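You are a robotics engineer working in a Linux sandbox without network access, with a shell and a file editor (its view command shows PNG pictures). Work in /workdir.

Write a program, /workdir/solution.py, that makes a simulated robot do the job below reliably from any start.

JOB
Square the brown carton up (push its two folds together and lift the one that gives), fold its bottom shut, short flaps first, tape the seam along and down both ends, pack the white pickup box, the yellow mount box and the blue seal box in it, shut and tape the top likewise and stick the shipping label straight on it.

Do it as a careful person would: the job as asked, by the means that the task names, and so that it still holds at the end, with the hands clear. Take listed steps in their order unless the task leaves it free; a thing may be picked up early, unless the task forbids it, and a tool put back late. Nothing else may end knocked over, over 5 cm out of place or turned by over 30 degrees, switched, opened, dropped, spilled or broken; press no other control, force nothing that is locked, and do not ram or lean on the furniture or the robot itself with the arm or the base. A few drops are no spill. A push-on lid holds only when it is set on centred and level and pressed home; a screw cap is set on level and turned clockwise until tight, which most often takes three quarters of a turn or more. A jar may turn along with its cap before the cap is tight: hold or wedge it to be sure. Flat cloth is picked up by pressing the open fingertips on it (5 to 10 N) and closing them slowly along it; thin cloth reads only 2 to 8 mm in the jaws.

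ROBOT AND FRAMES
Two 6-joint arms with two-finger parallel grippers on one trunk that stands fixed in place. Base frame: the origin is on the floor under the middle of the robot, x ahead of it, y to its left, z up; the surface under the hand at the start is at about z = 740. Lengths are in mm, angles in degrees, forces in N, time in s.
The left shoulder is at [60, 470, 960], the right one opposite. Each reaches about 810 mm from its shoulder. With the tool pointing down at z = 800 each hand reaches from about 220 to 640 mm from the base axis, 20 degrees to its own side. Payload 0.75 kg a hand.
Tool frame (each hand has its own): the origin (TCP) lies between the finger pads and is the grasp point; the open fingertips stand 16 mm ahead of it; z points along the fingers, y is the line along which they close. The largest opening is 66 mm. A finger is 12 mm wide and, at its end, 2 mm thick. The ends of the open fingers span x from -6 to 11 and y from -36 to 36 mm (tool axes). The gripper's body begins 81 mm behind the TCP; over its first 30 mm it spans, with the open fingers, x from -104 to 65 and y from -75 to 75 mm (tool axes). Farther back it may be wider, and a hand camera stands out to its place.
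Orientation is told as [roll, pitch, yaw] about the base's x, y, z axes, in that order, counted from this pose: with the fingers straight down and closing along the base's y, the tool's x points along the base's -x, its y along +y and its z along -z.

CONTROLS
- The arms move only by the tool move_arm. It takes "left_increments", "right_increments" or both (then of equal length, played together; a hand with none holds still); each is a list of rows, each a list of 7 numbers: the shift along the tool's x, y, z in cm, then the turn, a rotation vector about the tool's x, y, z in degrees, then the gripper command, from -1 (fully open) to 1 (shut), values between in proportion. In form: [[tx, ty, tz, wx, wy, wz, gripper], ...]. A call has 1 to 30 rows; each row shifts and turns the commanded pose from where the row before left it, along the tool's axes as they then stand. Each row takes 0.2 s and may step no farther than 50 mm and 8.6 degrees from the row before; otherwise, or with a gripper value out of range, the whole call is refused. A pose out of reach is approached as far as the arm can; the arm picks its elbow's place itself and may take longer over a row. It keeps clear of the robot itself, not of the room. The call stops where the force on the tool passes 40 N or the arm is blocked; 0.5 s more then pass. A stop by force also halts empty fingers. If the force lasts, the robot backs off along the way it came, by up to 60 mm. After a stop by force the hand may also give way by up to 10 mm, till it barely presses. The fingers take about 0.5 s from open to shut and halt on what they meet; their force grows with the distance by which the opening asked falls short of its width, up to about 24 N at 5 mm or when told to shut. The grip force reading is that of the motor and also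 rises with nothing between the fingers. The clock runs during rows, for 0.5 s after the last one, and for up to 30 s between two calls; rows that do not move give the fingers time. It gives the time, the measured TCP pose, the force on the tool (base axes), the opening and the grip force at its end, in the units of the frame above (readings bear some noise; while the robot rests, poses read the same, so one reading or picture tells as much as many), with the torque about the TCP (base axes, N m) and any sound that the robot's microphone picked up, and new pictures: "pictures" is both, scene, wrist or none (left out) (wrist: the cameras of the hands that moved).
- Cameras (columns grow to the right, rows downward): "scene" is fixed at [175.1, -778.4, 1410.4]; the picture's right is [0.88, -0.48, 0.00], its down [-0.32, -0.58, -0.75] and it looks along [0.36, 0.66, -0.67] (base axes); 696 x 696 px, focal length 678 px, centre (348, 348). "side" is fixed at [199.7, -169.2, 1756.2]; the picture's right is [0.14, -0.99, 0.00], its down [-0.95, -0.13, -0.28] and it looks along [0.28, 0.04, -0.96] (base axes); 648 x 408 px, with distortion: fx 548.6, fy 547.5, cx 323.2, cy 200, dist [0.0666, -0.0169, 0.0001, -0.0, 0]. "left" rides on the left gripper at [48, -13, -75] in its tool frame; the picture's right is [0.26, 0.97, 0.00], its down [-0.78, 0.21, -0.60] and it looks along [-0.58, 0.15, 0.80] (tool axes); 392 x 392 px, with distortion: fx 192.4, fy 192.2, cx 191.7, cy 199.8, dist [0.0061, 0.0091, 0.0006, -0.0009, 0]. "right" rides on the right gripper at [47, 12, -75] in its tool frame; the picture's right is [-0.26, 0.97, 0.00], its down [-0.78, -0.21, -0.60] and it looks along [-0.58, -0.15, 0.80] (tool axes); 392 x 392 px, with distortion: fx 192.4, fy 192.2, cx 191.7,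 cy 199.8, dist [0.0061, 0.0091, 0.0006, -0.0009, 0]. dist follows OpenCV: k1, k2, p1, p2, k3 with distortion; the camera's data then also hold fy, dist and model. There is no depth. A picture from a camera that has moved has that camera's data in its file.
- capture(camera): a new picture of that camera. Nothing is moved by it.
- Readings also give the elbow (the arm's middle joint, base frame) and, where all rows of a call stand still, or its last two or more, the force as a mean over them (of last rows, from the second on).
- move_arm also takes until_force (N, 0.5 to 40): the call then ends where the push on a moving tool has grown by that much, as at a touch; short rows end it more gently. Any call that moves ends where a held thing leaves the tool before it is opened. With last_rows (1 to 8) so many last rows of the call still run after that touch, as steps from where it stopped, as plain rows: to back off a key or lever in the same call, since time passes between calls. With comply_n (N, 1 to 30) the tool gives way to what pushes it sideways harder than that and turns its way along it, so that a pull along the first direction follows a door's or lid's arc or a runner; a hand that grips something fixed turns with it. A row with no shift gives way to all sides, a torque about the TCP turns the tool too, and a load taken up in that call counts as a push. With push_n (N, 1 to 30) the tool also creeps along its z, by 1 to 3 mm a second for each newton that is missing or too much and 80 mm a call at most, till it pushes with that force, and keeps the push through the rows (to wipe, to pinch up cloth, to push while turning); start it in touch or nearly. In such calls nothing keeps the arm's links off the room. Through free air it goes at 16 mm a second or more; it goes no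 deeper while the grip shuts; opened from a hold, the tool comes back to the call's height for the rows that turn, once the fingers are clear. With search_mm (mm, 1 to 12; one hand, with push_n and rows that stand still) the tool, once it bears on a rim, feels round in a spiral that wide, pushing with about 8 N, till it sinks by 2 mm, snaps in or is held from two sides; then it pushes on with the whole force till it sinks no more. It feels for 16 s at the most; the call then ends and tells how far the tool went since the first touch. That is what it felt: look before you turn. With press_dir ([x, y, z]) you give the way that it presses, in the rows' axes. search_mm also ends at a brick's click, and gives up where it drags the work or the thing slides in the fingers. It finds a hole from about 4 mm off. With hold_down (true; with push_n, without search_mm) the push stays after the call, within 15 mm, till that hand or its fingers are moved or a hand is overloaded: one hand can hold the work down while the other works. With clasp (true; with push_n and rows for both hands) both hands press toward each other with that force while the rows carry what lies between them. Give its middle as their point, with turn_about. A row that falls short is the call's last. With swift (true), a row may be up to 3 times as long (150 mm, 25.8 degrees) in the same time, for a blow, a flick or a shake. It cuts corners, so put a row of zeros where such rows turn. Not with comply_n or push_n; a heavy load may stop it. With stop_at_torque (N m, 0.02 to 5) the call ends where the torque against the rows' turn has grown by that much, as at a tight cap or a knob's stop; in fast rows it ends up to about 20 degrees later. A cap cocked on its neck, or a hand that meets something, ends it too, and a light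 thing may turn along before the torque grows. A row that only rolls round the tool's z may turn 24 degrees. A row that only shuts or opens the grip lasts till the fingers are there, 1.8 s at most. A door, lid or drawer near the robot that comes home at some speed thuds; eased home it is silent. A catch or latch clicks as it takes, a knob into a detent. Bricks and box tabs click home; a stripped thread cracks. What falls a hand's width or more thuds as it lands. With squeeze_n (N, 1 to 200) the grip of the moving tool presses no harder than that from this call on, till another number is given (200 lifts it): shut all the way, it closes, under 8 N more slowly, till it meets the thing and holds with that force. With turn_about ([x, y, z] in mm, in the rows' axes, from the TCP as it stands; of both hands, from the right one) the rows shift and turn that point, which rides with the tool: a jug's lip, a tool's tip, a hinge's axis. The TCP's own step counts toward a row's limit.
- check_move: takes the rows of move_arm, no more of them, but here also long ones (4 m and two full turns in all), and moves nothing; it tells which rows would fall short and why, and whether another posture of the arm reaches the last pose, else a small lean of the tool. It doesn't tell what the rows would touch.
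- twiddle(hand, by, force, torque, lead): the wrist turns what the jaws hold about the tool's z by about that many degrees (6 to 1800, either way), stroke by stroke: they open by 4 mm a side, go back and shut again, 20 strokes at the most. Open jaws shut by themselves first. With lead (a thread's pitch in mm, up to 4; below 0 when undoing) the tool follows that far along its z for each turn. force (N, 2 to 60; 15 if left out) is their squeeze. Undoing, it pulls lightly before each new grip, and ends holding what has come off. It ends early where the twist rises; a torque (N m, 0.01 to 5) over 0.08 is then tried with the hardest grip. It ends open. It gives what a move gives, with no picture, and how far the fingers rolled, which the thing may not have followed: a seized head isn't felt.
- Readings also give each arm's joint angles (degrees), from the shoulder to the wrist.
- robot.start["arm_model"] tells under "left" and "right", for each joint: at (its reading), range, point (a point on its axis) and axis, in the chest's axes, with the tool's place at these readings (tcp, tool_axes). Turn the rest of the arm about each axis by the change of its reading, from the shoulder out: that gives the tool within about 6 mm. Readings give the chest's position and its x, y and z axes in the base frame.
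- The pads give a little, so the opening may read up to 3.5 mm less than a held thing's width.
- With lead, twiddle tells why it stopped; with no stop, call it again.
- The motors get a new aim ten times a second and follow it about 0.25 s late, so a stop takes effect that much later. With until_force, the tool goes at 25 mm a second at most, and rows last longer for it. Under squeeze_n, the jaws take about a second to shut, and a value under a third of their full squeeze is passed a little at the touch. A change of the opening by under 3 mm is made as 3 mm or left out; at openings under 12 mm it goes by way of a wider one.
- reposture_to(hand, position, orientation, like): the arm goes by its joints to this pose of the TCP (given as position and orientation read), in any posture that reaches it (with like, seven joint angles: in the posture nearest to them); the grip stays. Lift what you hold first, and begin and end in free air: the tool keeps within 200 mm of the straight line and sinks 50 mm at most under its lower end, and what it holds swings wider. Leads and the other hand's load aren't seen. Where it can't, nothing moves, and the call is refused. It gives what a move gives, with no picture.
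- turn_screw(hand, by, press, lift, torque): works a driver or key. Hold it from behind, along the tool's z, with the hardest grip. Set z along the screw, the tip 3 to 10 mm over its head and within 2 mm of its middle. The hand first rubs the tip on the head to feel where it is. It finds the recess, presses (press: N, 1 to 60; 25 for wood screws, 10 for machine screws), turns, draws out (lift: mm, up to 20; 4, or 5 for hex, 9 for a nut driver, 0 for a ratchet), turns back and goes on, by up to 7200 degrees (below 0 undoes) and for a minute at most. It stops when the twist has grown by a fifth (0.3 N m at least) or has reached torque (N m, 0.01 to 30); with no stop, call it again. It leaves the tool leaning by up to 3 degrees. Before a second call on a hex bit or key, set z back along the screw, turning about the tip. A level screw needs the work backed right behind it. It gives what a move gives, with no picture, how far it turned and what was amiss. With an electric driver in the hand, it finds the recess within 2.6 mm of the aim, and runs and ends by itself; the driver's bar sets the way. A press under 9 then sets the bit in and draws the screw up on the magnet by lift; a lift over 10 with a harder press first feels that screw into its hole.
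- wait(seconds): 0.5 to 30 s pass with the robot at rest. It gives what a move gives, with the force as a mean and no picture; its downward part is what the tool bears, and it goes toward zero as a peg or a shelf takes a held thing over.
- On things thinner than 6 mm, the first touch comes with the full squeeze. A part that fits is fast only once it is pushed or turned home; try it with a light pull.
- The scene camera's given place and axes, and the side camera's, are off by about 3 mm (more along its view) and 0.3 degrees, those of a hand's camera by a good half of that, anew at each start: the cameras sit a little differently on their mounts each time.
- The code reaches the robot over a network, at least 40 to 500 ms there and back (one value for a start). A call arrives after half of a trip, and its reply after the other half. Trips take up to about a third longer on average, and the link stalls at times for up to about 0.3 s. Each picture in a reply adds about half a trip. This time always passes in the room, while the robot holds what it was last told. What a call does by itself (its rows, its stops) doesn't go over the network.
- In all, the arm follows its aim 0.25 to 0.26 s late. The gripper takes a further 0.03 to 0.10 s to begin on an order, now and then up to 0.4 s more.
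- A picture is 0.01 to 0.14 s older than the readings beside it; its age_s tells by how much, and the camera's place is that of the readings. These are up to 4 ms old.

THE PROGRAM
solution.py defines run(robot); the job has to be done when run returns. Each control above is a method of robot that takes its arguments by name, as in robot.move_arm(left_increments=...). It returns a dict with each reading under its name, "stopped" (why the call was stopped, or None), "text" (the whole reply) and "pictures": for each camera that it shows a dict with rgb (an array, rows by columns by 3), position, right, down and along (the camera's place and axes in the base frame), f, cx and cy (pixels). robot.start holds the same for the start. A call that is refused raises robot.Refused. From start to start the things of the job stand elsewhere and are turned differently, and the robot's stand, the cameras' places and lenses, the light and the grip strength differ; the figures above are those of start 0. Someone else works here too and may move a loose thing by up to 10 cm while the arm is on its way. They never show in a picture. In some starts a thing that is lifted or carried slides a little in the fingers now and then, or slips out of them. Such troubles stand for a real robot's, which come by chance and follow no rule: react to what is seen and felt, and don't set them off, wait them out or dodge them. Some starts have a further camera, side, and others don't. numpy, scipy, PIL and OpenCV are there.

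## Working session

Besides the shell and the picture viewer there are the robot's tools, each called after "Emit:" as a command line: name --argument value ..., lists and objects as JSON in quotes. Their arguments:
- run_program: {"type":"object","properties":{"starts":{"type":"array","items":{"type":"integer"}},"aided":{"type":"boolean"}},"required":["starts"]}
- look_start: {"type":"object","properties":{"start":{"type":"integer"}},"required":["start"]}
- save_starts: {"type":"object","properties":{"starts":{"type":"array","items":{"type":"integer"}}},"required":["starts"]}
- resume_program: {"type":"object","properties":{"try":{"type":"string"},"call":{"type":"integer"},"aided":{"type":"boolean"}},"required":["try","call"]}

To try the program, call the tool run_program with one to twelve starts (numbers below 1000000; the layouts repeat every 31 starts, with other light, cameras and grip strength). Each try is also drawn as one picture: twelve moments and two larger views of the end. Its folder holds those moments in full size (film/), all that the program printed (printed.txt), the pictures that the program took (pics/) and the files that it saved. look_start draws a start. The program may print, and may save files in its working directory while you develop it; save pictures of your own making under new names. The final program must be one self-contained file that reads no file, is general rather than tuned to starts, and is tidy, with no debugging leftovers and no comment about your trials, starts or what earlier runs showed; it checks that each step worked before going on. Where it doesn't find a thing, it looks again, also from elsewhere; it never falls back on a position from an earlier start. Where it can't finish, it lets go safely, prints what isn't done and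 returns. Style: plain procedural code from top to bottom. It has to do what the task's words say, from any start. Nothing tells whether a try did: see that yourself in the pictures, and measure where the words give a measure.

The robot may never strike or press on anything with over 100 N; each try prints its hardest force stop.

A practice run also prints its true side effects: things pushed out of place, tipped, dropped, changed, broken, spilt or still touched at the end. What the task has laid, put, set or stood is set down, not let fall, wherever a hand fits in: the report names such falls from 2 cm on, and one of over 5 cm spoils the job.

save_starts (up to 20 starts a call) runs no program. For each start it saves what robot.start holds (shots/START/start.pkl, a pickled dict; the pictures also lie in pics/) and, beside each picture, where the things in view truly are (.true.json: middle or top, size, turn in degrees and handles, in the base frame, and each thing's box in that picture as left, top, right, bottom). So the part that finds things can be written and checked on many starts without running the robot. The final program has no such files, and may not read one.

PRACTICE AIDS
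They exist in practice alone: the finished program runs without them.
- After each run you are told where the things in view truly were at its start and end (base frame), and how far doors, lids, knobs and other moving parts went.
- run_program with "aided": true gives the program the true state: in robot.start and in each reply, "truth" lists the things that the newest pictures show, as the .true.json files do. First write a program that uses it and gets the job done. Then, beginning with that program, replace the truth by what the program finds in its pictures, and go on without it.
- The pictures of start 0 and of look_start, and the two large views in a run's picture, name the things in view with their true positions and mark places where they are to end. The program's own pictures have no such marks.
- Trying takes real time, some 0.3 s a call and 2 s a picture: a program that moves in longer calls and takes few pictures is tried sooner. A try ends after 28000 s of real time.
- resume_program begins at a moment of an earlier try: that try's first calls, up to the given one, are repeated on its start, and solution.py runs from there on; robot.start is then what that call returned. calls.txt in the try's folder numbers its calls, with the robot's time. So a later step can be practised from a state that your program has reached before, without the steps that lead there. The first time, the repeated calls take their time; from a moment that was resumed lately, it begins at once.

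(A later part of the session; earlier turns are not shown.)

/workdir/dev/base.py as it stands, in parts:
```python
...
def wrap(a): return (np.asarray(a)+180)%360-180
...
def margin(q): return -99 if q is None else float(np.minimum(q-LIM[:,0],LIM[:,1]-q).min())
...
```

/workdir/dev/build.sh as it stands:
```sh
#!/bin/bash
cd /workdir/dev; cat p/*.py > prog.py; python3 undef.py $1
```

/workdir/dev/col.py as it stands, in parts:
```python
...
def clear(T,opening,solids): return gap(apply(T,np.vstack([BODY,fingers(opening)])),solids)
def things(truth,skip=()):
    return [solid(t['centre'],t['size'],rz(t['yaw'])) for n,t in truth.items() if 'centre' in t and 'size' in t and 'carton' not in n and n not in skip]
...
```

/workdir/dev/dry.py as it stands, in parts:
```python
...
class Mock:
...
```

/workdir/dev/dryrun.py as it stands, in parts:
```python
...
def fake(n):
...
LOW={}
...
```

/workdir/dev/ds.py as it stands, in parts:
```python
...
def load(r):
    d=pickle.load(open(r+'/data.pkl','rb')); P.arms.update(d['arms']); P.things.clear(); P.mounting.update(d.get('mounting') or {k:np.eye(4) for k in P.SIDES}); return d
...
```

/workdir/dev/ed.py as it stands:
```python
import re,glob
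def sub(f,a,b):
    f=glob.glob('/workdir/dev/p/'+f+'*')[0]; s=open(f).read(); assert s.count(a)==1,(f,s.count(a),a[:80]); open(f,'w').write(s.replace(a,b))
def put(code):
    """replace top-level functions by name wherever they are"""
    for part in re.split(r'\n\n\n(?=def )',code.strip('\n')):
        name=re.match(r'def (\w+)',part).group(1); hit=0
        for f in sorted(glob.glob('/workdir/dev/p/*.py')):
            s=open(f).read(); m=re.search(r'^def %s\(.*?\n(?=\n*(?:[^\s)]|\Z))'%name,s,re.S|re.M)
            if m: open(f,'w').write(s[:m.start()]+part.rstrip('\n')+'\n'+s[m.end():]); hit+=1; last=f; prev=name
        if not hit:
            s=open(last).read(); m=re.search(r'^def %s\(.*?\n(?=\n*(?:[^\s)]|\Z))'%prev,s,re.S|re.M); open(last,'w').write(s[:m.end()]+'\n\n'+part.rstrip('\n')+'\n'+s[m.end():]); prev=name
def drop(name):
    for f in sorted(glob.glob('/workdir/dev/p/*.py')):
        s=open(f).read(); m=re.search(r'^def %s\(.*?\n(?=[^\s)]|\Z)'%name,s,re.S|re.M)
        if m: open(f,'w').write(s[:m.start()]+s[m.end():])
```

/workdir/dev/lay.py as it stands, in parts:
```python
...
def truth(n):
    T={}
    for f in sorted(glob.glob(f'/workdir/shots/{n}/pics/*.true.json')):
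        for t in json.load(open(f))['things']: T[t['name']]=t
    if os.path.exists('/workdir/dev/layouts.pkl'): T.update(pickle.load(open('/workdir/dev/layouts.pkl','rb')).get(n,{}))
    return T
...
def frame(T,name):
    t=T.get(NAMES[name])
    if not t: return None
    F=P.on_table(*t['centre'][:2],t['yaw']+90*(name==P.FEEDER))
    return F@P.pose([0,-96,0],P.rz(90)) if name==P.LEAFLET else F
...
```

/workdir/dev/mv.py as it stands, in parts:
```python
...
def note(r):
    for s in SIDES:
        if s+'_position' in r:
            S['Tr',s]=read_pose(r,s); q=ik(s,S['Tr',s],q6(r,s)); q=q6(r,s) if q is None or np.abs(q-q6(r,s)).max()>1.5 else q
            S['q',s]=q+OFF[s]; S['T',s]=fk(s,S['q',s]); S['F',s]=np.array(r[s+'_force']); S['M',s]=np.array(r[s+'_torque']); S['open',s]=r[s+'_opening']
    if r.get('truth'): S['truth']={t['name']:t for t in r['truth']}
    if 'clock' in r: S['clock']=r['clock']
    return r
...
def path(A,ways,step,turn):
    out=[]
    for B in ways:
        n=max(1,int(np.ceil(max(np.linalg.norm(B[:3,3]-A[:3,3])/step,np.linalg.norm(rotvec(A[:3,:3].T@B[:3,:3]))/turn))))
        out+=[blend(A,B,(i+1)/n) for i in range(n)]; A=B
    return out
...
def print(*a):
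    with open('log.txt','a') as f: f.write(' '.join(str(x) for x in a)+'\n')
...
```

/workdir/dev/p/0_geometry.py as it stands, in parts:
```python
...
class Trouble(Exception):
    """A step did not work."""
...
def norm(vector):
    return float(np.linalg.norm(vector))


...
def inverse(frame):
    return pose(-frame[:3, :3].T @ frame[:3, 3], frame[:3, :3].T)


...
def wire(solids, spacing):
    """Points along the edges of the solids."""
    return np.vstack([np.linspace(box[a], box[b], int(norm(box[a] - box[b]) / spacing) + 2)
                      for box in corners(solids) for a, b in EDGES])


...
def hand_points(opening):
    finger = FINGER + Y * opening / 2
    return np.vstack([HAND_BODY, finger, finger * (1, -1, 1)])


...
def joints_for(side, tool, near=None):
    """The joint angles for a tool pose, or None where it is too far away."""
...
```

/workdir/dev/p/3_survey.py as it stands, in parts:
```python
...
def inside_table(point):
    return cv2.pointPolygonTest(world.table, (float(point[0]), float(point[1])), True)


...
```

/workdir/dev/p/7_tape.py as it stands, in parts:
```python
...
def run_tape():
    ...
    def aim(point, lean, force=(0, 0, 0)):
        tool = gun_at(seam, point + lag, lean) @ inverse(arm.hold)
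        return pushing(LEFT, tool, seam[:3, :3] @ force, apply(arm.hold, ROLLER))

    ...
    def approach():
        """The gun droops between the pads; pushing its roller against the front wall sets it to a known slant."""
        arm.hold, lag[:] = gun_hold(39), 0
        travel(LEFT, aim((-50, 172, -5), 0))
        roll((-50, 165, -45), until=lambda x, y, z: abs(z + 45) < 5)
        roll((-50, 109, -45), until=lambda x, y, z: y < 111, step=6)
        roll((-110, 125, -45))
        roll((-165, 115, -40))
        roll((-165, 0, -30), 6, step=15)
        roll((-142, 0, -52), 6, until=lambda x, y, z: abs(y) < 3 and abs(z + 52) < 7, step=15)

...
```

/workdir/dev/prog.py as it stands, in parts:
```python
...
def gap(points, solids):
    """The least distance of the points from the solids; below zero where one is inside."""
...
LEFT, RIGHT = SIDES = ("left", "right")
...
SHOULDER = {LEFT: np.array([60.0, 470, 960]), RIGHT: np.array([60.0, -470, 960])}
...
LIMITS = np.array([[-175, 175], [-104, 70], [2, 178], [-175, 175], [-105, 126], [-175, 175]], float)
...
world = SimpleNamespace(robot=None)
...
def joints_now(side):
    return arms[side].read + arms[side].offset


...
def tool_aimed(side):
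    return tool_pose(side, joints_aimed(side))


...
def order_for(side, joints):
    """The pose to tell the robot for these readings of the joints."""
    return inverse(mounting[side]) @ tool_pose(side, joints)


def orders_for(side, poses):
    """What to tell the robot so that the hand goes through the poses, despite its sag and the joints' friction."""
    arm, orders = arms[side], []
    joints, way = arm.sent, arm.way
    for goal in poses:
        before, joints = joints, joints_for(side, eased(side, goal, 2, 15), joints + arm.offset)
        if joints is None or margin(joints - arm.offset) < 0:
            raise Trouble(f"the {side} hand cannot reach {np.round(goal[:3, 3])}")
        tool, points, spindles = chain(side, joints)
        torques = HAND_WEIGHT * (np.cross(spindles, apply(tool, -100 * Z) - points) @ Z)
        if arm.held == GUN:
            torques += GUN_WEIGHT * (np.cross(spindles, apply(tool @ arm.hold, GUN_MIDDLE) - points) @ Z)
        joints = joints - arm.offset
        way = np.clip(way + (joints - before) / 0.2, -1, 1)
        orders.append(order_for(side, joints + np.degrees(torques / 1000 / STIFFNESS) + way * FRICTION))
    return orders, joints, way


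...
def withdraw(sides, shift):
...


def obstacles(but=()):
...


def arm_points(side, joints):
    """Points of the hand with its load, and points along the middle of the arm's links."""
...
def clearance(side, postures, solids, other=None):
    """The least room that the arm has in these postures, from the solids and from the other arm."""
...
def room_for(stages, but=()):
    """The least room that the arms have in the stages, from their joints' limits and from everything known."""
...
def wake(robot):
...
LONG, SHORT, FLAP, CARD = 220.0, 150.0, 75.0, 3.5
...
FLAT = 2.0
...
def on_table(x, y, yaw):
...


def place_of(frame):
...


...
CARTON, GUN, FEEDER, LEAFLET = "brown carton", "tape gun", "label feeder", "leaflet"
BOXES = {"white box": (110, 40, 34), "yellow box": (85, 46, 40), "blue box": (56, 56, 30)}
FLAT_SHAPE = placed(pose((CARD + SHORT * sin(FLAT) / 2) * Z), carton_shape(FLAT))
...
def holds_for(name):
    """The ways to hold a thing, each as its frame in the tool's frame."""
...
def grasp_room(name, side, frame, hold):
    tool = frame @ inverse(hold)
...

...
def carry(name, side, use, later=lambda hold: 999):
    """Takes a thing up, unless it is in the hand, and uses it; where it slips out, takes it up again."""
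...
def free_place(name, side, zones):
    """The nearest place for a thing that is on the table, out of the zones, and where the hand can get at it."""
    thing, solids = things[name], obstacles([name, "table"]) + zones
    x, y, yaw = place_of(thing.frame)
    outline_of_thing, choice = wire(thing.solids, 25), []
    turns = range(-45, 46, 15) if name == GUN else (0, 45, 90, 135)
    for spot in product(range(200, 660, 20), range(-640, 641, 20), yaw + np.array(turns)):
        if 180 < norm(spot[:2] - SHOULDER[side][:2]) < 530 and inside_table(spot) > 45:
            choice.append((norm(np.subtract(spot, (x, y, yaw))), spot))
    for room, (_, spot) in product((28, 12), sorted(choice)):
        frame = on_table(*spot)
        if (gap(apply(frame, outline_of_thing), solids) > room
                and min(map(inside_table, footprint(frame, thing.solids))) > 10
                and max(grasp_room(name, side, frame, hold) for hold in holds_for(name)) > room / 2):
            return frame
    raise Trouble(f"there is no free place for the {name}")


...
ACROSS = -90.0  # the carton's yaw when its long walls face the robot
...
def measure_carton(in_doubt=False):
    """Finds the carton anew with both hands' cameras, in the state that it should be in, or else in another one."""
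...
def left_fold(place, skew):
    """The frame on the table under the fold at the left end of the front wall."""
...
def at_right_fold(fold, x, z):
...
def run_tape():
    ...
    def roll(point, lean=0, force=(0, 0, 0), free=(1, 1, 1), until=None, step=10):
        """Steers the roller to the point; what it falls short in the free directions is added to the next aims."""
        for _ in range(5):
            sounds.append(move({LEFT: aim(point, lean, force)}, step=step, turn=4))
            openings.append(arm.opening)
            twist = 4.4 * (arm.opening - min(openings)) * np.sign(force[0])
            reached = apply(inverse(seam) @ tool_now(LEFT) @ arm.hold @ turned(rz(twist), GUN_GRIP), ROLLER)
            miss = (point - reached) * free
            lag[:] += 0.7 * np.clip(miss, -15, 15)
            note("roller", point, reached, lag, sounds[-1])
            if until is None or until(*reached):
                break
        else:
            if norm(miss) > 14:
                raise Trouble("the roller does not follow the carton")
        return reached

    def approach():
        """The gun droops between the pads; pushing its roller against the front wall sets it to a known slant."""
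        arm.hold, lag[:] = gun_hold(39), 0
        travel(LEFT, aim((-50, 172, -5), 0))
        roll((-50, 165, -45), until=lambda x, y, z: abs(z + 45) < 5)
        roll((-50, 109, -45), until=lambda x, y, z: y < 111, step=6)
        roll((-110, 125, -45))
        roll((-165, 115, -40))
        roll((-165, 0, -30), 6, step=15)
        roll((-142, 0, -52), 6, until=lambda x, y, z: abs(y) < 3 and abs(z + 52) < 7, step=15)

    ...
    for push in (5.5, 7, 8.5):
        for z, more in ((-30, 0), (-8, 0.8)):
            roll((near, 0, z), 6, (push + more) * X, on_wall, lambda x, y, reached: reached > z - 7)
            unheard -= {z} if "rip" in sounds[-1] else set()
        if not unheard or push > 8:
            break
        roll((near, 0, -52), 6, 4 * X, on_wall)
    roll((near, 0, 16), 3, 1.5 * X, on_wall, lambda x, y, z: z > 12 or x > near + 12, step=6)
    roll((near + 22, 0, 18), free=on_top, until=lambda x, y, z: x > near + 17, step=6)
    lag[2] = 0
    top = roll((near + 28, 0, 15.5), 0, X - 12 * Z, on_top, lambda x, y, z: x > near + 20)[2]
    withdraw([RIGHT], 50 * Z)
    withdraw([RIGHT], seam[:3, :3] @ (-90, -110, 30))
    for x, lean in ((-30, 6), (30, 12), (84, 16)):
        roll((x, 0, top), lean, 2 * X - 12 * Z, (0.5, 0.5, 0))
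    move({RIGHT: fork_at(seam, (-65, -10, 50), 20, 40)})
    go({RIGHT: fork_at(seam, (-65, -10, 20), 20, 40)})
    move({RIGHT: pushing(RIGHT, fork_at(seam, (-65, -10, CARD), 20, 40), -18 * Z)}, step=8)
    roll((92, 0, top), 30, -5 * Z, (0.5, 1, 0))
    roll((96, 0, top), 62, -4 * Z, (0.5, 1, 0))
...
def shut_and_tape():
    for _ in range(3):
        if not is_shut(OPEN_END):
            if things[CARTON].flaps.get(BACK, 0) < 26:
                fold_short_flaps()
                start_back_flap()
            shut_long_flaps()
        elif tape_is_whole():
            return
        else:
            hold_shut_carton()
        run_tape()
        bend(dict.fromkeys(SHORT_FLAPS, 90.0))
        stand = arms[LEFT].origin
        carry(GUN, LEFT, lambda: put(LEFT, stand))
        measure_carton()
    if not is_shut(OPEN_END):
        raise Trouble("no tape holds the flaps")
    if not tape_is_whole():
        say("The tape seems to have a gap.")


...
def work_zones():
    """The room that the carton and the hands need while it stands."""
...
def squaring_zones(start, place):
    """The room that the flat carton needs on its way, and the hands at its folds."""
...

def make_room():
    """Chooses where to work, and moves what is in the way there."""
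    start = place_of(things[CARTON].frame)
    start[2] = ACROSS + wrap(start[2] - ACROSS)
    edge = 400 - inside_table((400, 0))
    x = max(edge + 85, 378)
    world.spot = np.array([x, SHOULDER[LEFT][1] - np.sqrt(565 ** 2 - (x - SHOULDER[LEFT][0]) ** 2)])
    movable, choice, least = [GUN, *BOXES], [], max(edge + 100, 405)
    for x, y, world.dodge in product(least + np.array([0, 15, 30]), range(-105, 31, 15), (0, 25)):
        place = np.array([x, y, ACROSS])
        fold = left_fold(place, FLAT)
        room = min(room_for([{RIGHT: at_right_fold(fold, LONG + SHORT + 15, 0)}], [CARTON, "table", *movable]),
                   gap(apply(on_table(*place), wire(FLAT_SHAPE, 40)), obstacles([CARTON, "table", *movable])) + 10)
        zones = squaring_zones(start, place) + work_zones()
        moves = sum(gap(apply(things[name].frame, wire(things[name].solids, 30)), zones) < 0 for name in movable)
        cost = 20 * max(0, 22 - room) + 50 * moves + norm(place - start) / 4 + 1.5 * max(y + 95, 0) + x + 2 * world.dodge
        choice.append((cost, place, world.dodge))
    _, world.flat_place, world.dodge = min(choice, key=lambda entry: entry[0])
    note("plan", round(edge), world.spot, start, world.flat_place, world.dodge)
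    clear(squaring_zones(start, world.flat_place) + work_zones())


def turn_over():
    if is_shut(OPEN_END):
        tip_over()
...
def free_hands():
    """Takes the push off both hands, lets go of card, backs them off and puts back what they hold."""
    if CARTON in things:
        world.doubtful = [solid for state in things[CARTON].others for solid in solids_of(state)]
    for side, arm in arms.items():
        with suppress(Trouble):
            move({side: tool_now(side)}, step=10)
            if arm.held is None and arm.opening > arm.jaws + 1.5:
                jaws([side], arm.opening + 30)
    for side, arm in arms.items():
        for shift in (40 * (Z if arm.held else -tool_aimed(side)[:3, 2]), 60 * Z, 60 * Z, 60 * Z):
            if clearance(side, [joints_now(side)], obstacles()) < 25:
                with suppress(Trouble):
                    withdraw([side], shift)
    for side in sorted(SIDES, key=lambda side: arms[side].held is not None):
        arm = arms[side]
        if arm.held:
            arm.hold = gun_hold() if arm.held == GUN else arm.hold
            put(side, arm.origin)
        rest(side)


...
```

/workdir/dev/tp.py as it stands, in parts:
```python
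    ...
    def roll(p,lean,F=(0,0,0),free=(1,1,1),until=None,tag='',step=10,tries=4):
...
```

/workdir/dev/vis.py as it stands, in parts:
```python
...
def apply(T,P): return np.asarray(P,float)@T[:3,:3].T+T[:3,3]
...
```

```bash
cd /workdir/dev; ls ../runs/086_start21/ck6*.pkl ../runs/086_start8/ck7*.pkl | xargs -n1 basename | tr '\n' ' '; python3 - <<'E'
import pickle,glob,numpy as np,prog as P
np.set_printoptions(suppress=True,precision=0)
f=sorted(glob.glob('/workdir/runs/086_start21/ck6*.pkl'))[-1]; d=pickle.load(open(f,'rb')); print(f)
P.arms.update(d['arms']); P.things.update(d['things']); P.mounting.update(d['mounting']); vars(P.world).update(d['world'])
fr=P.on_table(238,295,-86); n='yellow box'; print(P.mounting['left'][:3,3],P.arms['left'].offset)
for h in P.holds_for(n):
    T=fr@P.inverse(h); j=P.joints_for('left',T); pts=P.apply(T,P.hand_points(66)); r=np.linalg.norm(pts[:,:2]-P.SHOULDER['left'][:2],axis=1)
    print(j,P.grasp_room(n,'left',fr,h),r.min(),pts[r.argmin()],P.gap(pts,[P.FIXTURES['stand']]))
    O=P.order_for('left',j-P.arms['left'].offset); pts=P.apply(O,P.hand_points(66)); print('  as read',O[:3,3],O[:3,2]*100,P.gap(pts,[P.FIXTURES['stand']]))
E
grep -n "plan" ../runs/086_start*/log.txt | cut -c12-120; awk '$1>=760 && $1<=800' ../runs/086_start8/log.txt | cut -c1-150
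```

```text
ck604.pkl ck633.pkl ck654.pkl ck679.pkl ck681.pkl ck711.pkl ck740.pkl ck763.pkl ck789.pkl /workdir/runs/086_start21/ck681.pkl
[10. -3. -0.] [ 1.  1.  0. -2. -3.  1.]
[ 46.  10. 141.   1.  29. -41.] 29.0 191.08021082010126 [162. 308. 885.] -1.0833008653296474
  as read [231. 294. 784.] [  -5.    1. -100.] -4.31824962897872
[ 43.   9. 144.   1.  28. 136.] 29.0 143.5687223928207 [196. 424. 920.] -2.0
  as read [229. 310. 784.] [  -5.    1. -100.] -4.575595841654149
_start1/log.txt:10:82 140 plan 225 [378 3] [458 -166 -69] [405 -90 -90] 25
_start11/log.txt:10:83 160 plan 281 [378 3] [442 -47 -88] [405 -45 -90] 0
_start12/log.txt:10:83 153 plan 235 [378 3] [391 -65 -112] [405 -60 -90] 0
_start21/log.txt:10:82 138 plan 192 [378 3] [384 -218 -179] [405 -30 -90] 0
_start3/log.txt:10:83 144 plan 235 [378 3] [395 -114 -97] [405 -30 -90] 0
_start4/log.txt:10:83 180 plan 180 [378 3] [447 -117 -112] [405 0 -90] 0
_start5/log.txt:10:83 150 plan 280 [378 3] [459 -146 -90] [405 -90 -90] 25
_start7/log.txt:10:84 156 plan 283 [378 3] [462 2 -90] [405 15 -90] 25
_start8/log.txt:10:83 190 plan 330 [415 30] [453 -37 -80] [430 -105 -90] 0
_start9/log.txt:10:83 147 plan 230 [378 3] [406 -76 -87] [405 -15 -90] 25
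762 1787 brown carton [422 29 -94 91 -16 -14] 1.19 true [423 27 -93] z792 sk88 bB90 fB90 lB90 bT-14 fT-18
763 1787 scene brown carton true  sk87 
763 1787 >> pack white box
763 1787 >> pick white box right
767 1795 white box [579 -461 66] 0.88 0.90 70 err [-4 -0 -0]
773 1805 white box [582 -458 66] 0.79 0.94 50 err [-1 3 -0]
786 1837 packed [1 0 -5]
787 1837 scene packed true [423 27 -93] z792 sk88 bB90 fB90 lB90 rB90 bT-14 fT-18
788 1840 SAY Could not pack the boxes: the right hand cannot reach [396.  -2. 799.]. [('pack_boxes', 1979), ('pack', 1967), ('move', 370), ('orders_fo
789 1840 scene trouble true [423 27 -93] z792 sk88 bB90 fB90 lB90 rB90 bT-14 fT-18
789 1840 >> free_hands
```

```bash
cd /workdir/dev; cat > /tmp/e.py <<'E'
from ed import *
sub('4_','product(range(200, 660, 20),','product(range(270, 660, 20),')
sub('1_0','''        if joints is None or margin(joints - arm.offset) < 0:
            raise Trouble(f"the {side} hand cannot reach {np.round(goal[:3, 3])}")
''','''        if joints is None or margin(joints - arm.offset) < -1.5:
            raise Trouble(f"the {side} hand cannot reach {np.round(goal[:3, 3])}")
''')
sub('1_0','''        joints = joints - arm.offset
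        way =''','''        joints = np.clip(joints - arm.offset, *(LIMITS + (0.2, -0.2)).T)
        way =''')
sub('7_','''            twist = 4.4 * (arm.opening - min(openings)) * np.sign(force[0])
''','''            twist = 4.4 * (arm.opening - min(openings)) * np.sign(force[0]) * (free == on_wall)
''')
sub('7_','''            lag[:] += 0.7 * np.clip(miss, -15, 15)
''','''            lag[:] = np.clip(lag + 0.7 * np.clip(miss, -15, 15), -25, 25)
''')
sub('7_','if norm(miss) > 14:','if norm(miss) > 10:')
sub('7_','''        roll((-110, 125, -45))
        roll((-165, 115, -40))
        roll((-165, 0, -30), 6, step=15)
''','''        roll((-55, 125, -40))
        roll((-70, 115, 40))
        roll((-160, 0, 40), 6, step=15)
''')
sub('7_','''        roll((-142, 0, -52), 6, until''','''        roll((-155, 0, -35), 6, step=15)
        roll((-145, 0, -52), 6, until''')
sub('7_','''    roll((near + 22, 0, 18), free=on_top, until=lambda x, y, z: x > near + 17, step=6)
    lag[2] = 0
    top = roll((near + 28, 0, 15.5), 0, X - 12 * Z, on_top, lambda x, y, z: x > near + 20)[2]
''','''    for ahead in (22, 32, 42):
        roll((near + ahead, 0, 18), free=on_top, until=lambda x, y, z: x > near + ahead - 5, step=6)
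        lag[2], climbed = 0, lag[2]
        for _ in range(2):
            x, _, top = roll((near + ahead + 6, 0, 15.5), 0, X - 12 * Z, on_top)
            if x > near + ahead - 2:
                break
        else:
            lag[:] = 0, lag[1], climbed + 6
            continue
        break
    else:
        raise Trouble("the roller does not get over the near edge")
''')
sub('7_','''        carry(GUN, LEFT, lambda: put(LEFT, stand))
        measure_carton()''','''        carry(GUN, LEFT, lambda: put(LEFT, stand))
        measure_carton(in_doubt=True)''')
sub('9_','''        for shift in (40 * (Z if arm.held else -tool_aimed(side)[:3, 2]), 60 * Z, 60 * Z, 60 * Z):
            if clearance(side, [joints_now(side)], obstacles()) < 25:
''','''        for shift in (40 * (Z if arm.held else -tool_aimed(side)[:3, 2]), 60 * Z, 60 * Z, 60 * Z):
            if clearance(side, [joints_now(side)], obstacles()) < (80 if arm.held else 25):
''')
E
PYTHONPATH=. python3 /tmp/e.py; ./build.sh; cat mock.py | head -70; python3 - <<'E'
import lay,prog as P,numpy as np
for n in ('white box','yellow box','blue box'):
    v=[]
    for s in range(31):
        try: v.append((round(P.place_of(lay.frame(lay.truth(s),n))[0]),s))
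        except Exception as e: pass
    print(n,sorted(v)[:5])
E
```

```text
import sys,os,glob,json,importlib.util,pickle,numpy as np
sys.path.insert(0,'/workdir/dev')
from scipy.spatial.transform import Rotation as Rot
import prog as P, lay
class Mock:
    class Refused(Exception): pass
    def __init__(s,n):
        s.start=pickle.load(open(f'/workdir/shots/{n}/start.pkl','rb')); s.start['truth']=list(lay.truth(n).values()); s.t=0
        s.q={k:np.delete(s.start[k+'_joint angles'],2) for k in P.SIDES}; s.o={k:66. for k in P.SIDES}
        s.T={k:P.pose(s.start[k+'_position'],Rot.from_euler('xyz',s.start[k+'_orientation'],degrees=True).as_matrix()@P.DOWN) for k in P.SIDES}
        s.lens={k:P.inverse(s.T[k])@P.camera_in(s.start['pictures'][k]) for k in P.SIDES}; s.watch=None
    def rep(s):
        r={'stopped':None,'clock':s.t}
        for k in P.SIDES:
            q=s.q[k]; r.update({k+'_position':list(s.T[k][:3,3]),k+'_orientation':list(Rot.from_matrix(s.T[k][:3,:3]@P.DOWN).as_euler('xyz',degrees=True)),k+'_joint angles':[q[0],q[1],0,*q[2:]],k+'_force':[0,0,0],k+'_opening':s.o[k]})
        return r
    def move_arm(s,**kw):
        n=max(len(kw.get(k+'_increments') or []) for k in P.SIDES)
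        for i in range(n):
            for k in P.SIDES:
                for row in (kw.get(k+'_increments') or [])[i:i+1]:
                    assert np.linalg.norm(row[:3])<=5.001 and np.linalg.norm(row[3:6])<=8.6 and abs(row[6])<=1,row
                    s.T[k]=s.T[k]@P.pose(np.array(row[:3])*10,P.rotation(row[3:6])); s.q[k]=P.joints_for(k,s.T[k],s.q[k]); s.o[k]=33*(1-row[6])
            if s.watch: s.watch(s)
        s.t+=0.8+0.2*n; return s.rep()
    def capture(s,camera):
        p=dict(s.start['pictures'][camera]); C=s.T[camera]@s.lens[camera]; p.update(position=C[:3,3],right=C[:3,0],down=C[:3,1],along=C[:3,2]); return {'pictures':{camera:p}}
    def wait(s,seconds): s.t+=seconds; return s.rep()
    def reposture_to(s,**k): s.t+=0.8; return s.rep()
if __name__=='__main__':
    os.makedirs('/tmp/dry',exist_ok=True); os.chdir('/tmp/dry'); open('log.txt','w')
    sp=importlib.util.spec_from_file_location('sol','/workdir/solution.py'); m=importlib.util.module_from_spec(sp); sp.loader.exec_module(m)
    for n in sys.argv[1:]: m.run(Mock(int(n)))
    print(open('log.txt').read()[-1500:])
white box [(278, 15), (287, 4), (289, 12), (292, 24), (295, 21)]
yellow box [(242, 15), (245, 20), (249, 4), (284, 21), (286, 24)]
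blue box [(241, 20), (251, 4), (253, 24), (277, 21), (281, 28)]
```

```bash
cd /workdir/dev; cat > /tmp/e.py <<'E'
from ed import *
import re,glob
f=glob.glob('p/7_*')[0]; s=open(f).read()
a=s.index('    for ahead in (22, 32, 42):'); b=s.index('    withdraw([RIGHT], 50 * Z)')
s=s[:a]+'''    for ahead, above in ((22, 18), (32, 26), (42, 30)):
        roll((near + ahead, 0, above), free=on_top, until=lambda x, y, z: x > near + ahead - 5, step=6)
        lag[2] = 0
        past, _, top = [roll((near + ahead + 6, 0, 15.5), 0, X - 12 * Z, on_top) for _ in range(2)][-1]
        if past > near + 20:
            break
    else:
        raise Trouble("the roller does not get over the near edge")
'''+s[b:]
open(f,'w').write(s)
E
PYTHONPATH=. python3 /tmp/e.py; ./build.sh; cat dryrun.py
```

```text
# whole job on the kinematic mock with perfect perception
import os; os.environ['OMP_NUM_THREADS']=os.environ['OPENBLAS_NUM_THREADS']='1'
import sys,traceback,time,numpy as np,cv2,pickle
from mock import *
np.set_printoptions(suppress=True,precision=0,linewidth=200)
EDGE={0:328,8:328,30:285}
def fake(n):
    T=lay.truth(n)
    def find():
        P.things[P.CARTON]=P.SimpleNamespace(upright=False,skew=P.FLAT,flaps={},others=[]); f=lay.flat_truth(T); P.set_carton(f)
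        for k in lay.NAMES:
            F=lay.frame(T,k)
            if F is None and k==P.GUN: F=P.on_table(600,280,-85)
            if F is not None: P.things[k]=P.SimpleNamespace(frame=F,solids=P.SHAPES[k])
        e=EDGE.get(n,min(f[0]-165,250)); P.world.table=T.get('edge',np.array([[e,-650],[880,-650],[880,500],[e,500]],np.float32))
    P.STEPS[0]=('find',find)
P.snapshot=lambda s:None
P.locate=lambda name,*a,**k:None if name==P.FEEDER and P.arms['right'].jaws==0 else P.things[name].frame
P.fit_carton=lambda views,state:(2,state)
def grip(sides,w,sq=200): P.jaws(sides,0,sq); return True
P.grip=grip
def whole():
    P.turn_to(P.ACROSS); seam=P.seam_frame()
    for side in P.SIDES:
        end=-P.SIGN[side]
        for x,tilt in ((P.END,50),(P.END/2,10)): P.look_at(side,P.apply(seam,end*x*P.X),tilt,P.bearing(-end*seam[:3,0]),170,0)
        P.rest(side)
    return True
P.tape_is_whole=whole
def lab():
    top=P.carton_top(); P.look_at('left',top[:3,3],5,P.bearing(top[:3,3]-P.SHOULDER['left']),150); return (0,0,0)
P.label_on_top=lab
_j=P.jaws
def jaws(sides,o,sq=200):
    _j(sides,o,sq)
    if o==0 and sq<200:
        for s in sides: P.arms[s].opening=3
P.jaws=jaws
_m=P.move
P.move=lambda *a,**k:_m(*a,**k)+'rip'
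P.pushing=lambda side,tool,force,at=None:tool
import warnings; warnings.simplefilter('ignore')
_r=P.orders_for
LOW={}
def rows_for(side,poses):
    q=P.arms[side].sent; fn=next(f.name for f in traceback.extract_stack()[::-1] if f.name not in('rows_for','move','go','<lambda>','<dictcomp>','settle','jaws','withdraw'))
    for T in poses:
        q=P.joints_for(side,T,q)
        if q is None: break
        m=min(P.margin(q),abs(q[4])+3)
        if m<LOW.get((fn,side),(99,))[0]: LOW[fn,side]=(m,q)
        if m<0: print('   joints',side,q); break
    return _r(side,poses)
P.orders_for=rows_for; P.HAND_WEIGHT=P.HAND_WEIGHT*0; P.FRICTION=P.FRICTION*0; P.GUN_WEIGHT=0
_t=P.travel
def travel(side,goal,*a,**k):
    try: return _t(side,goal,*a,**k)
    except P.Trouble as e:
        if 'no room' in str(e) or 'no free way' in str(e):
            end=goal if goal.ndim==1 else P.joints_for(side,goal); al=list(P.FIXTURES)+list(P.things)
            raise P.Trouble(str(e)[:22]+str({n[:6]:round(c) for n in al+['other'] for c in [P.clearance(side,[end],P.obstacles([m for m in al if m!=n]))] if c<15}))
        raise
P.travel=travel
def dry(n,watch=None,verbose=False):
    fake(n); r=Mock(n); r.watch=watch; P.wake(r); t=time.time(); out=[]
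    P.note=lambda *a:out.append(a) if a[0] in('plan','label way') else None
    try:
        for what,step in P.STEPS: r.what=what; step()
        print(n,'ok sim %.0f cpu %.0f'%(r.t,time.time()-t),*out[0][1:],*out[-1][1:])
    except P.Trouble as e:
        tb=traceback.extract_tb(sys.exc_info()[2]); print(n,'FAIL',what,[(x.name,x.lineno) for x in tb[1:] if 'prog' in x.filename][-4:],e,*(out[0][1:] if out else ()))
    if verbose:
        for k,(m,q) in LOW.items():
            if m<10: print('   ',*k,'%.0f'%m,q)
    LOW.clear()
    return r
if __name__=='__main__':
    for n in sys.argv[1:]: dry(int(n),verbose=len(sys.argv)<3)
```

```bash
cd /workdir/dev; python3 - <<'E'
s=open('dryrun.py').read()
s=s.replace("        m=min(P.margin(q),abs(q[4])+3)\n","""        m=min(P.margin(q),abs(q[4])+3)
        g=P.gap(P.arm_points(side,q)[0],[P.FIXTURES['stand']])
        if g<NEAR.get((fn,side),14): NEAR[fn,side]=g
""").replace("LOW={}\n","LOW={}; NEAR={}\n").replace("    LOW.clear()\n","    if NEAR: print(n,'STAND',*['%s/%s %.0f'%(k[0],k[1][0],v) for k,v in NEAR.items()])\n    LOW.clear(); NEAR.clear()\n")
open('dryrun.py','w').write(s)
E
time ./dall; grep STAND /tmp/c.txt | cut -c1-220
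```

```text
ok: 0 1 4 5 7 8 9 10 11 12 15 16 20 21 22 23 24 25 26 28 30
1 STAND stand_up/l 10 stand_up/r 9 grip/l 10 grip/r 10 swing/l 6 travel/l 11 roll/l 6
4 STAND lower/l 8 grip/l 8 stand_up/l 10 stand_up/r 9 grip/r 10 swing/l 6 travel/l 11 roll/l 6
5 STAND stand_up/l 10 stand_up/r 9 grip/l 10 grip/r 10 swing/l 6 travel/l 11 roll/l 6
7 STAND stand_up/l 10 stand_up/r 9 grip/l 10 grip/r 10 swing/l 6 travel/l 11 roll/l 6
9 STAND stand_up/l 10 stand_up/r 9 grip/l 10 grip/r 10 swing/l 6 travel/l 11 roll/l 6
10 STAND stand_up/l 4 stand_up/r 12 grip/l 4 grip/r 12 swing/l 6 travel/l 11 roll/l 6
11 STAND stand_up/l 10 stand_up/r 9 grip/l 10 grip/r 10 swing/l 6 travel/l 11 roll/l 6
12 STAND stand_up/l 10 stand_up/r 9 grip/l 10 grip/r 10 swing/l 6 travel/l 11 roll/l 6
15 STAND stand_up/l 10 stand_up/r 9 grip/l 2 grip/r 10 swing/l 6 pick/l 11 lower/l 2 travel/l 11 roll/l 6 travel/r 6 peel_label/r 9
16 STAND stand_up/l 10 stand_up/r 9 grip/l 10 grip/r 10 swing/l 6 travel/l 11 roll/l 6
20 STAND swing/l 6 lower/l 6 grip/l 6 travel/l 11 roll/l 6 peel_label/r 12
21 STAND stand_up/l 10 stand_up/r 9 grip/l 10 grip/r 10 swing/l 6 travel/l 11 roll/l 6 peel_label/r 13
22 STAND stand_up/l 10 stand_up/r 9 grip/l 10 grip/r 10 swing/l 6 travel/l 11 roll/l 6
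23 STAND stand_up/l 10 stand_up/r 9 grip/l 10 grip/r 10 swing/l 6 travel/l 11 roll/l 6
24 STAND stand_up/l 10 stand_up/r 9 grip/l 10 grip/r 10 swing/l 6 travel/l 11 roll/l 6
25 STAND stand_up/l 10 stand_up/r 9 grip/l 10 grip/r 10 swing/l 6 travel/l 11 roll/l 6
26 STAND stand_up/l 10 stand_up/r 9 grip/l 10 grip/r 10 swing/l 6 travel/l 11 roll/l 6
28 STAND stand_up/l 10 stand_up/r 9 grip/l 10 grip/r 10 swing/l 6 travel/l 11 roll/l 6
30 STAND stand_up/l 10 stand_up/r 9 grip/l 10 grip/r 10 swing/l 6 travel/l 11 roll/l 6
real	5m21.713s
user	10m20.589s
sys	0m0.704s
```

```bash
cd /workdir/dev; cat > /tmp/e.py <<'E'
from ed import *
sub('9_','max(edge + 85, 378)','max(edge + 85, 388)')
sub('9_','max(edge + 100, 405)','max(edge + 100, 414)')
sub('7_','aim((-50, 172, -5), 0)','aim((-25, 172, -5), 0)')
sub('7_','roll((-50, 165, -45)','roll((-25, 165, -45)')
sub('7_','roll((-50, 109, -45)','roll((-25, 109, -45)')
sub('7_','roll((-55, 125, -40))','roll((-30, 125, -40))')
sub('7_','roll((-70, 115, 40))','roll((-60, 115, 40))')
E
PYTHONPATH=. python3 /tmp/e.py; ./build.sh; (python3 dryrun.py 1 15 21 8 > /tmp/a.txt & python3 dryrun.py 7 10 20 0 > /tmp/b.txt; wait); cat /tmp/a.txt /tmp/b.txt | cut -c1-200; sed -n '/^def run_tape/,/^def tape_is_whole/p' p/7_tape.py | sed -n '28,80p'; cat p/2_vision.py | sed -n '1,75p'
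```

```text
1 ok sim 1573 cpu 29 250 [388.  10.] [ 459. -174.  -70.] [414. -90. -90.] 25 30 0 3.404228562547356
1 STAND swing/l 11
15 ok sim 1517 cpu 31 131 [388.  10.] [ 296. -142.  -95.] [414. -30. -90.] 0 30 0 3.404228562547356
15 STAND swing/l 11 pick/l 11 lower/l 2 grip/l 2 travel/r 6 peel_label/r 9
21 ok sim 1675 cpu 35 209 [388.  10.] [ 374. -219. -179.] [414. -30. -90.] 0 42 0 2.204228562547356
21 STAND swing/l 11 peel_label/r 13
8 ok sim 1601 cpu 32 328 [413.  29.] [456. -37. -80.] [ 428. -105.  -90.] 0 30 0 3.404228562547356
7 FAIL square the carton up [('square_up', 1474), ('slide_into_place', 1374), ('next_drag', 1364)] the flat carton cannot be slid into place 283 [388.  10.] [460.   0. -90.] [414. -60. -90.] 25
10 ok sim 1502 cpu 29 227 [388.  10.] [ 392. -182.  -87.] [414. -90. -90.] 0 30 0 3.404228562547356
10 STAND stand_up/l 11 grip/l 11 swing/l 11
20 ok sim 1525 cpu 35 181 [388.  10.] [ 346. -117.  -74.] [429.  30. -90.] 0 50 0 1.404228562547356
20 STAND swing/l 11 lower/l 6 grip/l 6 peel_label/r 12
0 ok sim 1593 cpu 28 328 [413.  29.] [ 520. -142.  -75.] [428. -75. -90.] 0 30 0 3.404228562547356
                raise Trouble("the roller does not follow the carton")
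        return reached

    def approach():
        """The gun droops between the pads; pushing its roller against the front wall sets it to a known slant."""
        arm.hold, lag[:] = gun_hold(39), 0
        travel(LEFT, aim((-25, 172, -5), 0))
        roll((-25, 165, -45), until=lambda x, y, z: abs(z + 45) < 5)
        roll((-25, 109, -45), until=lambda x, y, z: y < 111, step=6)
        roll((-30, 125, -40))
        roll((-60, 115, 40))
        roll((-160, 0, 40), 6, step=15)
        roll((-155, 0, -35), 6, step=15)
        roll((-145, 0, -52), 6, until=lambda x, y, z: abs(y) < 3 and abs(z + 52) < 7, step=15)

    carry(GUN, LEFT, approach)
    near, unheard = roll((-END - ROLLER_RADIUS, 0, -52), 6, 4.5 * X, on_wall)[0], {-30, -8}
    for push in (5.5, 7, 8.5):
        for z, more in ((-30, 0), (-8, 0.8)):
            roll((near, 0, z), 6, (push + more) * X, on_wall, lambda x, y, reached: reached > z - 7)
            unheard -= {z} if "rip" in sounds[-1] else set()
        if not unheard or push > 8:
            break
        roll((near, 0, -52), 6, 4 * X, on_wall)
    roll((near, 0, 16), 3, 1.5 * X, on_wall, lambda x, y, z: z > 12 or x > near + 12, step=6)
    for ahead, above in ((22, 18), (32, 26), (42, 30)):
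        roll((near + ahead, 0, above), free=on_top, until=lambda x, y, z: x > near + ahead - 5, step=6)
        lag[2] = 0
        past, _, top = [roll((near + ahead + 6, 0, 15.5), 0, X - 12 * Z, on_top) for _ in range(2)][-1]
        if past > near + 20:
            break
    else:
        raise Trouble("the roller does not get over the near edge")
    withdraw([RIGHT], 50 * Z)
    withdraw([RIGHT], seam[:3, :3] @ (-90, -110, 30))
    for x, lean in ((-30, 6), (30, 12), (84, 16)):
        roll((x, 0, top), lean, 2 * X - 12 * Z, (0.5, 0.5, 0))
    move({RIGHT: fork_at(seam, (-65, -10, 50), 20, 40)})
    go({RIGHT: fork_at(seam, (-65, -10, 20), 20, 40)})
    move({RIGHT: pushing(RIGHT, fork_at(seam, (-65, -10, CARD), 20, 40), -18 * Z)}, step=8)
    roll((92, 0, top), 30, -5 * Z, (0.5, 1, 0))
    roll((96, 0, top), 62, -4 * Z, (0.5, 1, 0))
    far = END + ROLLER_RADIUS
    roll((far - 14, 0, top), 66, X - 5 * Z, on_top, lambda x, y, z: x > far - 20)
    for out in (3, 8, 12, 16):
        if roll((far + out, 0, max(-12, 12 - 3 * out)), 70, -Z, (1, 1, 0), step=6)[2] < -3:
            break
    lag[0] = 0
    far = roll((far, 0, -12), 70, -5 * X, on_wall, step=6)[0]
    roll((far, 0, -30), 70, -6 * X, on_wall)
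    roll((far, 0, -52), 70, -7 * X, on_wall, lambda x, y, z: z < -48)
    roll((far + 12, 0, -52), 60, -X, on_wall)
    roll((far + 40, 0, -45), 40, free=on_wall)

# ---------------------------------------------------------------- seeing

FINGER_SHADE = np.array([(x, y, z) for z, xs, thickness in ((17, (-7, 11), 4), (-20, (-21, 20), 20), (-50, (-34, 31), 28),
                                                            (-62, (-30, 30), 28)) for x in xs for y in (-1, thickness)], float)


def camera_in(picture):
    return pose(picture["position"], np.column_stack([picture[axis] for axis in ("right", "down", "along")]))


def camera_of(view):
    return tool_pose(view.side, view.read + arms[view.side].offset) @ arms[view.side].mount


def project(view, camera, points):
    """Column and row of the points in the view's picture, and their depth."""
    local = (points - camera[:3, 3]) @ camera[:3, :3]
    return local[..., :2] / np.maximum(local[..., 2:], 1) * view.focal + view.centre, local[..., 2]


def paint(view, camera, bodies, scale=1):
    """Where the view shows the convex bodies, each given by its corners."""
    image = np.zeros(np.multiply(view.rgb.shape[:2], scale), np.uint8)
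    for body in bodies:
        pixels, depth = project(view, camera, body)
        if (depth > 6).sum() > 2:
            pixels = np.clip((pixels[depth > 6] + 0.5) * scale - 0.5, -3000, 3000)
            cv2.fillConvexPoly(image, cv2.convexHull(np.round(pixels * 8).astype(np.int32)), 1, shift=3)
    return image


def sample(image, pixels, order=1, outside=0):
    return map_coordinates(image, np.moveaxis(pixels, -1, 0)[::-1], order=order, cval=outside)


def snapshot(side):
    picture = ask("capture", camera=side)["pictures"][side]
    arm, other = arms[side], OTHER[side]
    read = joints_for(side, mounting[side] @ camera_in(picture) @ inverse(arm.lens), arm.read)
    view = SimpleNamespace(side=side, read=arm.read.copy() if read is None else read,
                           focal=np.array([picture["f"], picture.get("fy", picture["f"])]),
                           centre=np.array([picture["cx"], picture["cy"]]) - 0.5)
    matrix = np.vstack([np.column_stack([np.diag(view.focal), view.centre]), Z])
    view.rgb = cv2.undistort(np.ascontiguousarray(picture["rgb"]), matrix, np.asarray(picture.get("dist", np.zeros(5)), float))
    view.opening, view.other = arm.opening, (arms[other].read.copy(), arms[other].opening)
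    return develop(view)


def develop(view):
    """Marks what the robot hides in the view, and gives its colours as logarithms of their ratio to the table's."""
    other = OTHER[view.side]
    tool, points, _ = chain(other, view.other[0] + arms[other].offset)
    limbs = [point + 28 * CORNERS for link in (1, 2) for point in np.linspace(points[link], points[link + 1], 8)]
    stand = corners([cuboid((60, y, 790), (170, y + 100, 825)) for y in range(-600, 600, 100)])
    hidden = paint(view, camera_of(view), [apply(tool, hand_points(view.other[1])), *limbs, *stand])
    finger = FINGER_SHADE + Y * view.opening / 2
    hidden |= paint(view, arms[view.side].lens, [finger, finger * (1, -1, 1)])
    view.hidden = cv2.dilate(hidden | (view.rgb.max(2) == 0).astype(np.uint8), np.ones((9, 9), np.uint8))
    view.hidden[:3] = view.hidden[-3:] = view.hidden[:, :3] = view.hidden[:, -3:] = 1
    view.colour = gaussian_filter(view.rgb.astype(np.float32), (0.6, 0.6, 0))
    bluish = (brown(view) < -0.6) & (view.hidden == 0)
    table = np.median(view.colour[bluish], axis=0) if bluish.sum() > 1500 else np.array([105, 135, 175])
    view.red, view.green, view.blue = np.moveaxis(np.log((view.colour + 20) / (table + 20)).astype(np.float32), 2, 0)
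    return view


def brown(view):
    red, green, blue = np.moveaxis(view.colour, 2, 0)
    return (red - blue) / (red + green + blue + 150) / 0.12


def unprinted(score):
    return cv2.morphologyEx(score, cv2.MORPH_CLOSE, cv2.getStructuringElement(cv2.MORPH_ELLIPSE, (5, 5)))
```

```bash
cd /workdir/dev; cat > /tmp/t.py <<'E'
import sys; sys.path.insert(0,'/workdir/dev')
from dryrun import *
from itertools import product
for n in (7,20,5):
    fake(n); r=Mock(n); P.wake(r); P.STEPS[0][1]()
    movable=[P.GUN,*P.BOXES]; print(n,P.place_of(P.things[P.FEEDER].frame))
    for dodge,x in product((0,25,40),(405,414,429)):
        P.world.dodge=dodge; row=[]
        for y in range(-105,61,15):
            place=np.array([x,y,P.ACROSS]); fold=P.left_fold(place,P.FLAT)
            a=P.room_for([{'right':P.at_right_fold(fold,385,0)}],[P.CARTON,'table',*movable]); b=P.gap(P.apply(P.on_table(*place),P.wire(P.FLAT_SHAPE,40)),P.obstacles([P.CARTON,'table',*movable]))
            row.append('%3.0f/%-3.0f'%(max(a,-99),b))
        print(dodge,x,*row)
E
python3 /tmp/t.py
```

```text
7 [ 490. -300.    0.]
0 405  -5/-12  -5/-12  -8/-12 -14/-2  -20/10  -20/25  -20/40  -20/55  -20/70  -20/85  -11/100  -6/102
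0 414 -11/-12 -11/-12 -17/-12 -17/-5  -20/10  -20/25  -20/40  -20/55  -20/70  -20/85  -11/100  -6/110
0 429 -21/-12 -22/-12 -26/-12 -32/-5  -32/10  -32/25  -32/40  -32/55  -24/70  -20/85  -11/100  -6/115
25 405  16/-12   7/-12   6/-12   6/-2    6/10    6/25    6/40   11/55   11/70   11/85   15/100  23/102
25 414  14/-12   3/-12   1/-12   1/-5    1/10    1/25    1/40    3/55    3/70    3/85   10/100  14/110
25 429   6/-12   3/-12   1/-12   1/-5    1/10    1/25    1/40    1/55    1/70    1/85    1/100   1/115
40 405  42/-12  35/-12  34/-12  34/-2   34/10   34/25   34/40   34/55   37/70   43/85   46/100  52/102
40 414  35/-12  27/-12  25/-12  25/-5   25/10   25/25   25/40   25/55   29/70   35/85   38/100  44/110
40 429  26/-12  14/-12  10/-12  10/-5   10/10   10/25   10/40   10/55   19/70   23/85   25/100  32/115
20 [ 366. -390.   13.]
0 405 -36/25  -36/40  -36/45  -36/45  -36/46  -34/44  -22/47   -9/50    4/53   19/57   31/60   42/64 
0 414 -36/23  -36/37  -36/36  -36/36  -36/38  -35/35  -22/38  -10/41    4/45   18/48   33/51   43/55 
0 429 -36/20  -36/23  -36/22  -36/21  -36/25  -35/20  -22/23  -10/27    3/30   18/33   33/37   44/40 
25 405 -35/25  -36/40  -36/45  -33/45  -29/46  -22/44  -15/47   -6/50    6/53   20/57   35/60   49/64 
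25 414 -36/23  -36/37  -36/36  -33/36  -33/38  -24/35  -15/38   -7/41    4/45   18/48   33/51   47/55 
25 429 -36/20  -36/23  -36/22  -36/21  -36/25  -27/20  -13/23   -6/27    0/30   15/33   30/37   44/40 
40 405 -34/25  -35/40  -35/45  -30/45  -21/46  -20/44  -10/47   -1/50   13/53   28/57   43/60   57/64 
40 414 -35/23  -35/37  -35/36  -30/36  -23/38  -20/35  -12/38   -3/41   11/45   26/48   41/51   55/55 
40 429 -35/20  -35/23  -35/22  -34/21  -24/25  -20/20  -15/23   -6/27    8/30   23/33   37/37   52/40 
5 [ 490. -450.    0.]
0 405 -11/100  -6/102   9/102  23/102  31/102  38/102  48/102  57/102  67/102  79/102  88/102  95/102
0 414 -11/100  -6/110   9/110  16/110  27/110  35/110  45/110  55/110  65/110  77/110  86/110  95/110
0 429 -11/100  -6/115   4/126   7/126  21/126  33/126  44/126  54/126  64/126  75/126  85/126  95/126
25 405  15/100  23/102  27/102  28/102  30/102  32/102  69/102  80/102  92/102  93/102  93/102  93/102
25 414  10/100  14/110  20/110  30/110  38/110  39/110  41/110  74/110  87/110  95/110  95/110  95/110
25 429   1/100   1/115  10/126  24/126  31/126  41/126  54/126  57/126  60/126  95/126  95/126  95/126
40 405  46/100  52/102  60/102  67/102  67/102  67/102  67/102  67/102  67/102  67/102  67/102  67/102
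40 414  38/100  44/110  53/110  63/110  72/110  76/110  76/110  76/110  76/110  76/110  76/110  76/110
40 429  25/100  32/115  42/126  51/126  61/126  71/126  82/126  91/126  91/126  91/126  91/126  91/126
```

```bash
cd /workdir/dev; cat > /tmp/e.py <<'E'
from ed import *
put('''
def make_room():
    """Chooses where to work, and moves what is in the way there."""
    start = place_of(things[CARTON].frame)
    start[2] = ACROSS + wrap(start[2] - ACROSS)
    edge = 400 - inside_table((400, 0))
    x = max(edge + 85, 388)
    world.spot = np.array([x, SHOULDER[LEFT][1] - np.sqrt(565 ** 2 - (x - SHOULDER[LEFT][0]) ** 2)])
    movable, choice, least = [GUN, *BOXES], [], max(edge + 100, 405)
    for x, y, world.dodge in product(least + np.array([0, 10, 25]), range(-105, 61, 15), (0, 25)):
        place = np.array([x, y, ACROSS])
        fold, but = left_fold(place, FLAT), [CARTON, "table", *movable]
        if gap(apply(on_table(*place), wire(FLAT_SHAPE, 40)), obstacles(but)) > 8:
            room = room_for([{RIGHT: at_right_fold(fold, LONG + SHORT + 15, 0)}], but)
            zones = squaring_zones(start, place) + work_zones()
            moves = sum(gap(apply(things[name].frame, wire(things[name].solids, 30)), zones) < 0 for name in movable)
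            cost = 20 * max(0, 22 - room) + 50 * moves + norm(place - start) / 4 + 1.5 * max(y + 95, 0) + abs(x - 415)
            choice.append((cost + 2 * world.dodge, place, world.dodge))
    if not choice:
        raise Trouble("the flat carton has no room")
    _, world.flat_place, world.dodge = min(choice, key=lambda entry: entry[0])
    note("plan", round(edge), world.spot, start, world.flat_place, world.dodge)
    clear(squaring_zones(start, world.flat_place) + work_zones())
''')
E
PYTHONPATH=. python3 /tmp/e.py; ./build.sh; ./dall; grep -v STAND /tmp/c.txt | cut -c1-100 | sed 's/ok sim//; s/\.//g' | awk '{printf "%s | ", $0} NR%2==0{print ""}' | tr -s ' ' | cut -c1-200
```

```text
ok: 0 1 4 5 7 8 9 10 11 12 15 16 21 22 23 24 25 26 28 30
20 FAIL make room [('make_room', 2130), ('clear', 1248), ('free_place', 1238)] there is no free place for the tape gun 181 [388.  10.] [ 346. -117.  -74.] [430.  45. -90.] 0
0 1593 cpu 31 328 [413 29] [ 520 -142 -75] [428 -75 -90] 0 30 0 3404228562547356 | 1 1572 cpu 27 250 [388 10] [ 459 -174 -70] [415 -90 -90] 25 30 0 3404228562547356 | 
4 1575 cpu 20 250 [388 10] [ 448 -114 -112] [415 0 -90] 0 30 0 3404228562547356 | 5 1549 cpu 18 250 [388 10] [ 460 -150 -90] [405 -90 -90] 25 30 0 3404228562547356 | 
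7 1499 cpu 21 283 [388 10] [460 0 -90] [405 60 -90] 25 30 0 3404228562547356 | 8 1601 cpu 34 328 [413 29] [456 -37 -80] [ 428 -105 -90] 0 30 0 3404228562547356 | 
9 1519 cpu 30 240 [388 10] [405 -76 -88] [405 -15 -90] 25 30 0 3404228562547356 | 10 1490 cpu 30 227 [388 10] [ 392 -182 -87] [ 405 -105 -90] 0 30 0 34042285625473 | 
11 1495 cpu 30 250 [388 10] [441 -48 -88] [405 -60 -90] 0 30 0 3404228562547356 | 12 1494 cpu 28 223 [388 10] [ 388 -64 -112] [415 -60 -90] 0 30 0 3404228562547356 | 
15 1519 cpu 30 131 [388 10] [ 296 -142 -95] [405 -30 -90] 0 30 0 3404228562547356 | 16 1556 cpu 29 250 [388 10] [ 500 -147 -78] [ 415 -105 -90] 0 30 0 34042285625473 | 
20 FAIL make room [('make_room', 2130), ('clear', 1248), ('free_place', 1238)] there is no free plac | 21 1673 cpu 27 209 [388 10] [ 374 -219 -179] [415 -30 -90] 0 42 0 2204228562547356 | 
22 1586 cpu 20 226 [388 10] [ 391 -134 -81] [405 -15 -90] 0 30 0 3404228562547356 | 23 1504 cpu 17 250 [388 10] [ 444 -74 -112] [ 415 -105 -90] 0 30 0 34042285625473 | 
24 1567 cpu 26 121 [388 10] [ 286 -175 -84] [415 -45 -90] 0 30 0 3404228562547356 | 25 1628 cpu 32 249 [388 10] [ 414 -237 -71] [405 -90 -90] 0 30 0 3404228562547356 | 
26 1510 cpu 29 280 [388 10] [458 -36 -90] [405 15 -90] 25 30 0 3404228562547356 | 28 1646 cpu 33 250 [388 10] [ 416 -223 -85] [ 415 -105 -90] 0 30 0 34042285625473 | 
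30 1530 cpu 30 285 [388 10] [ 460 -200 -90] [415 -90 -90] 0 30 0 3404228562547356 | 
```

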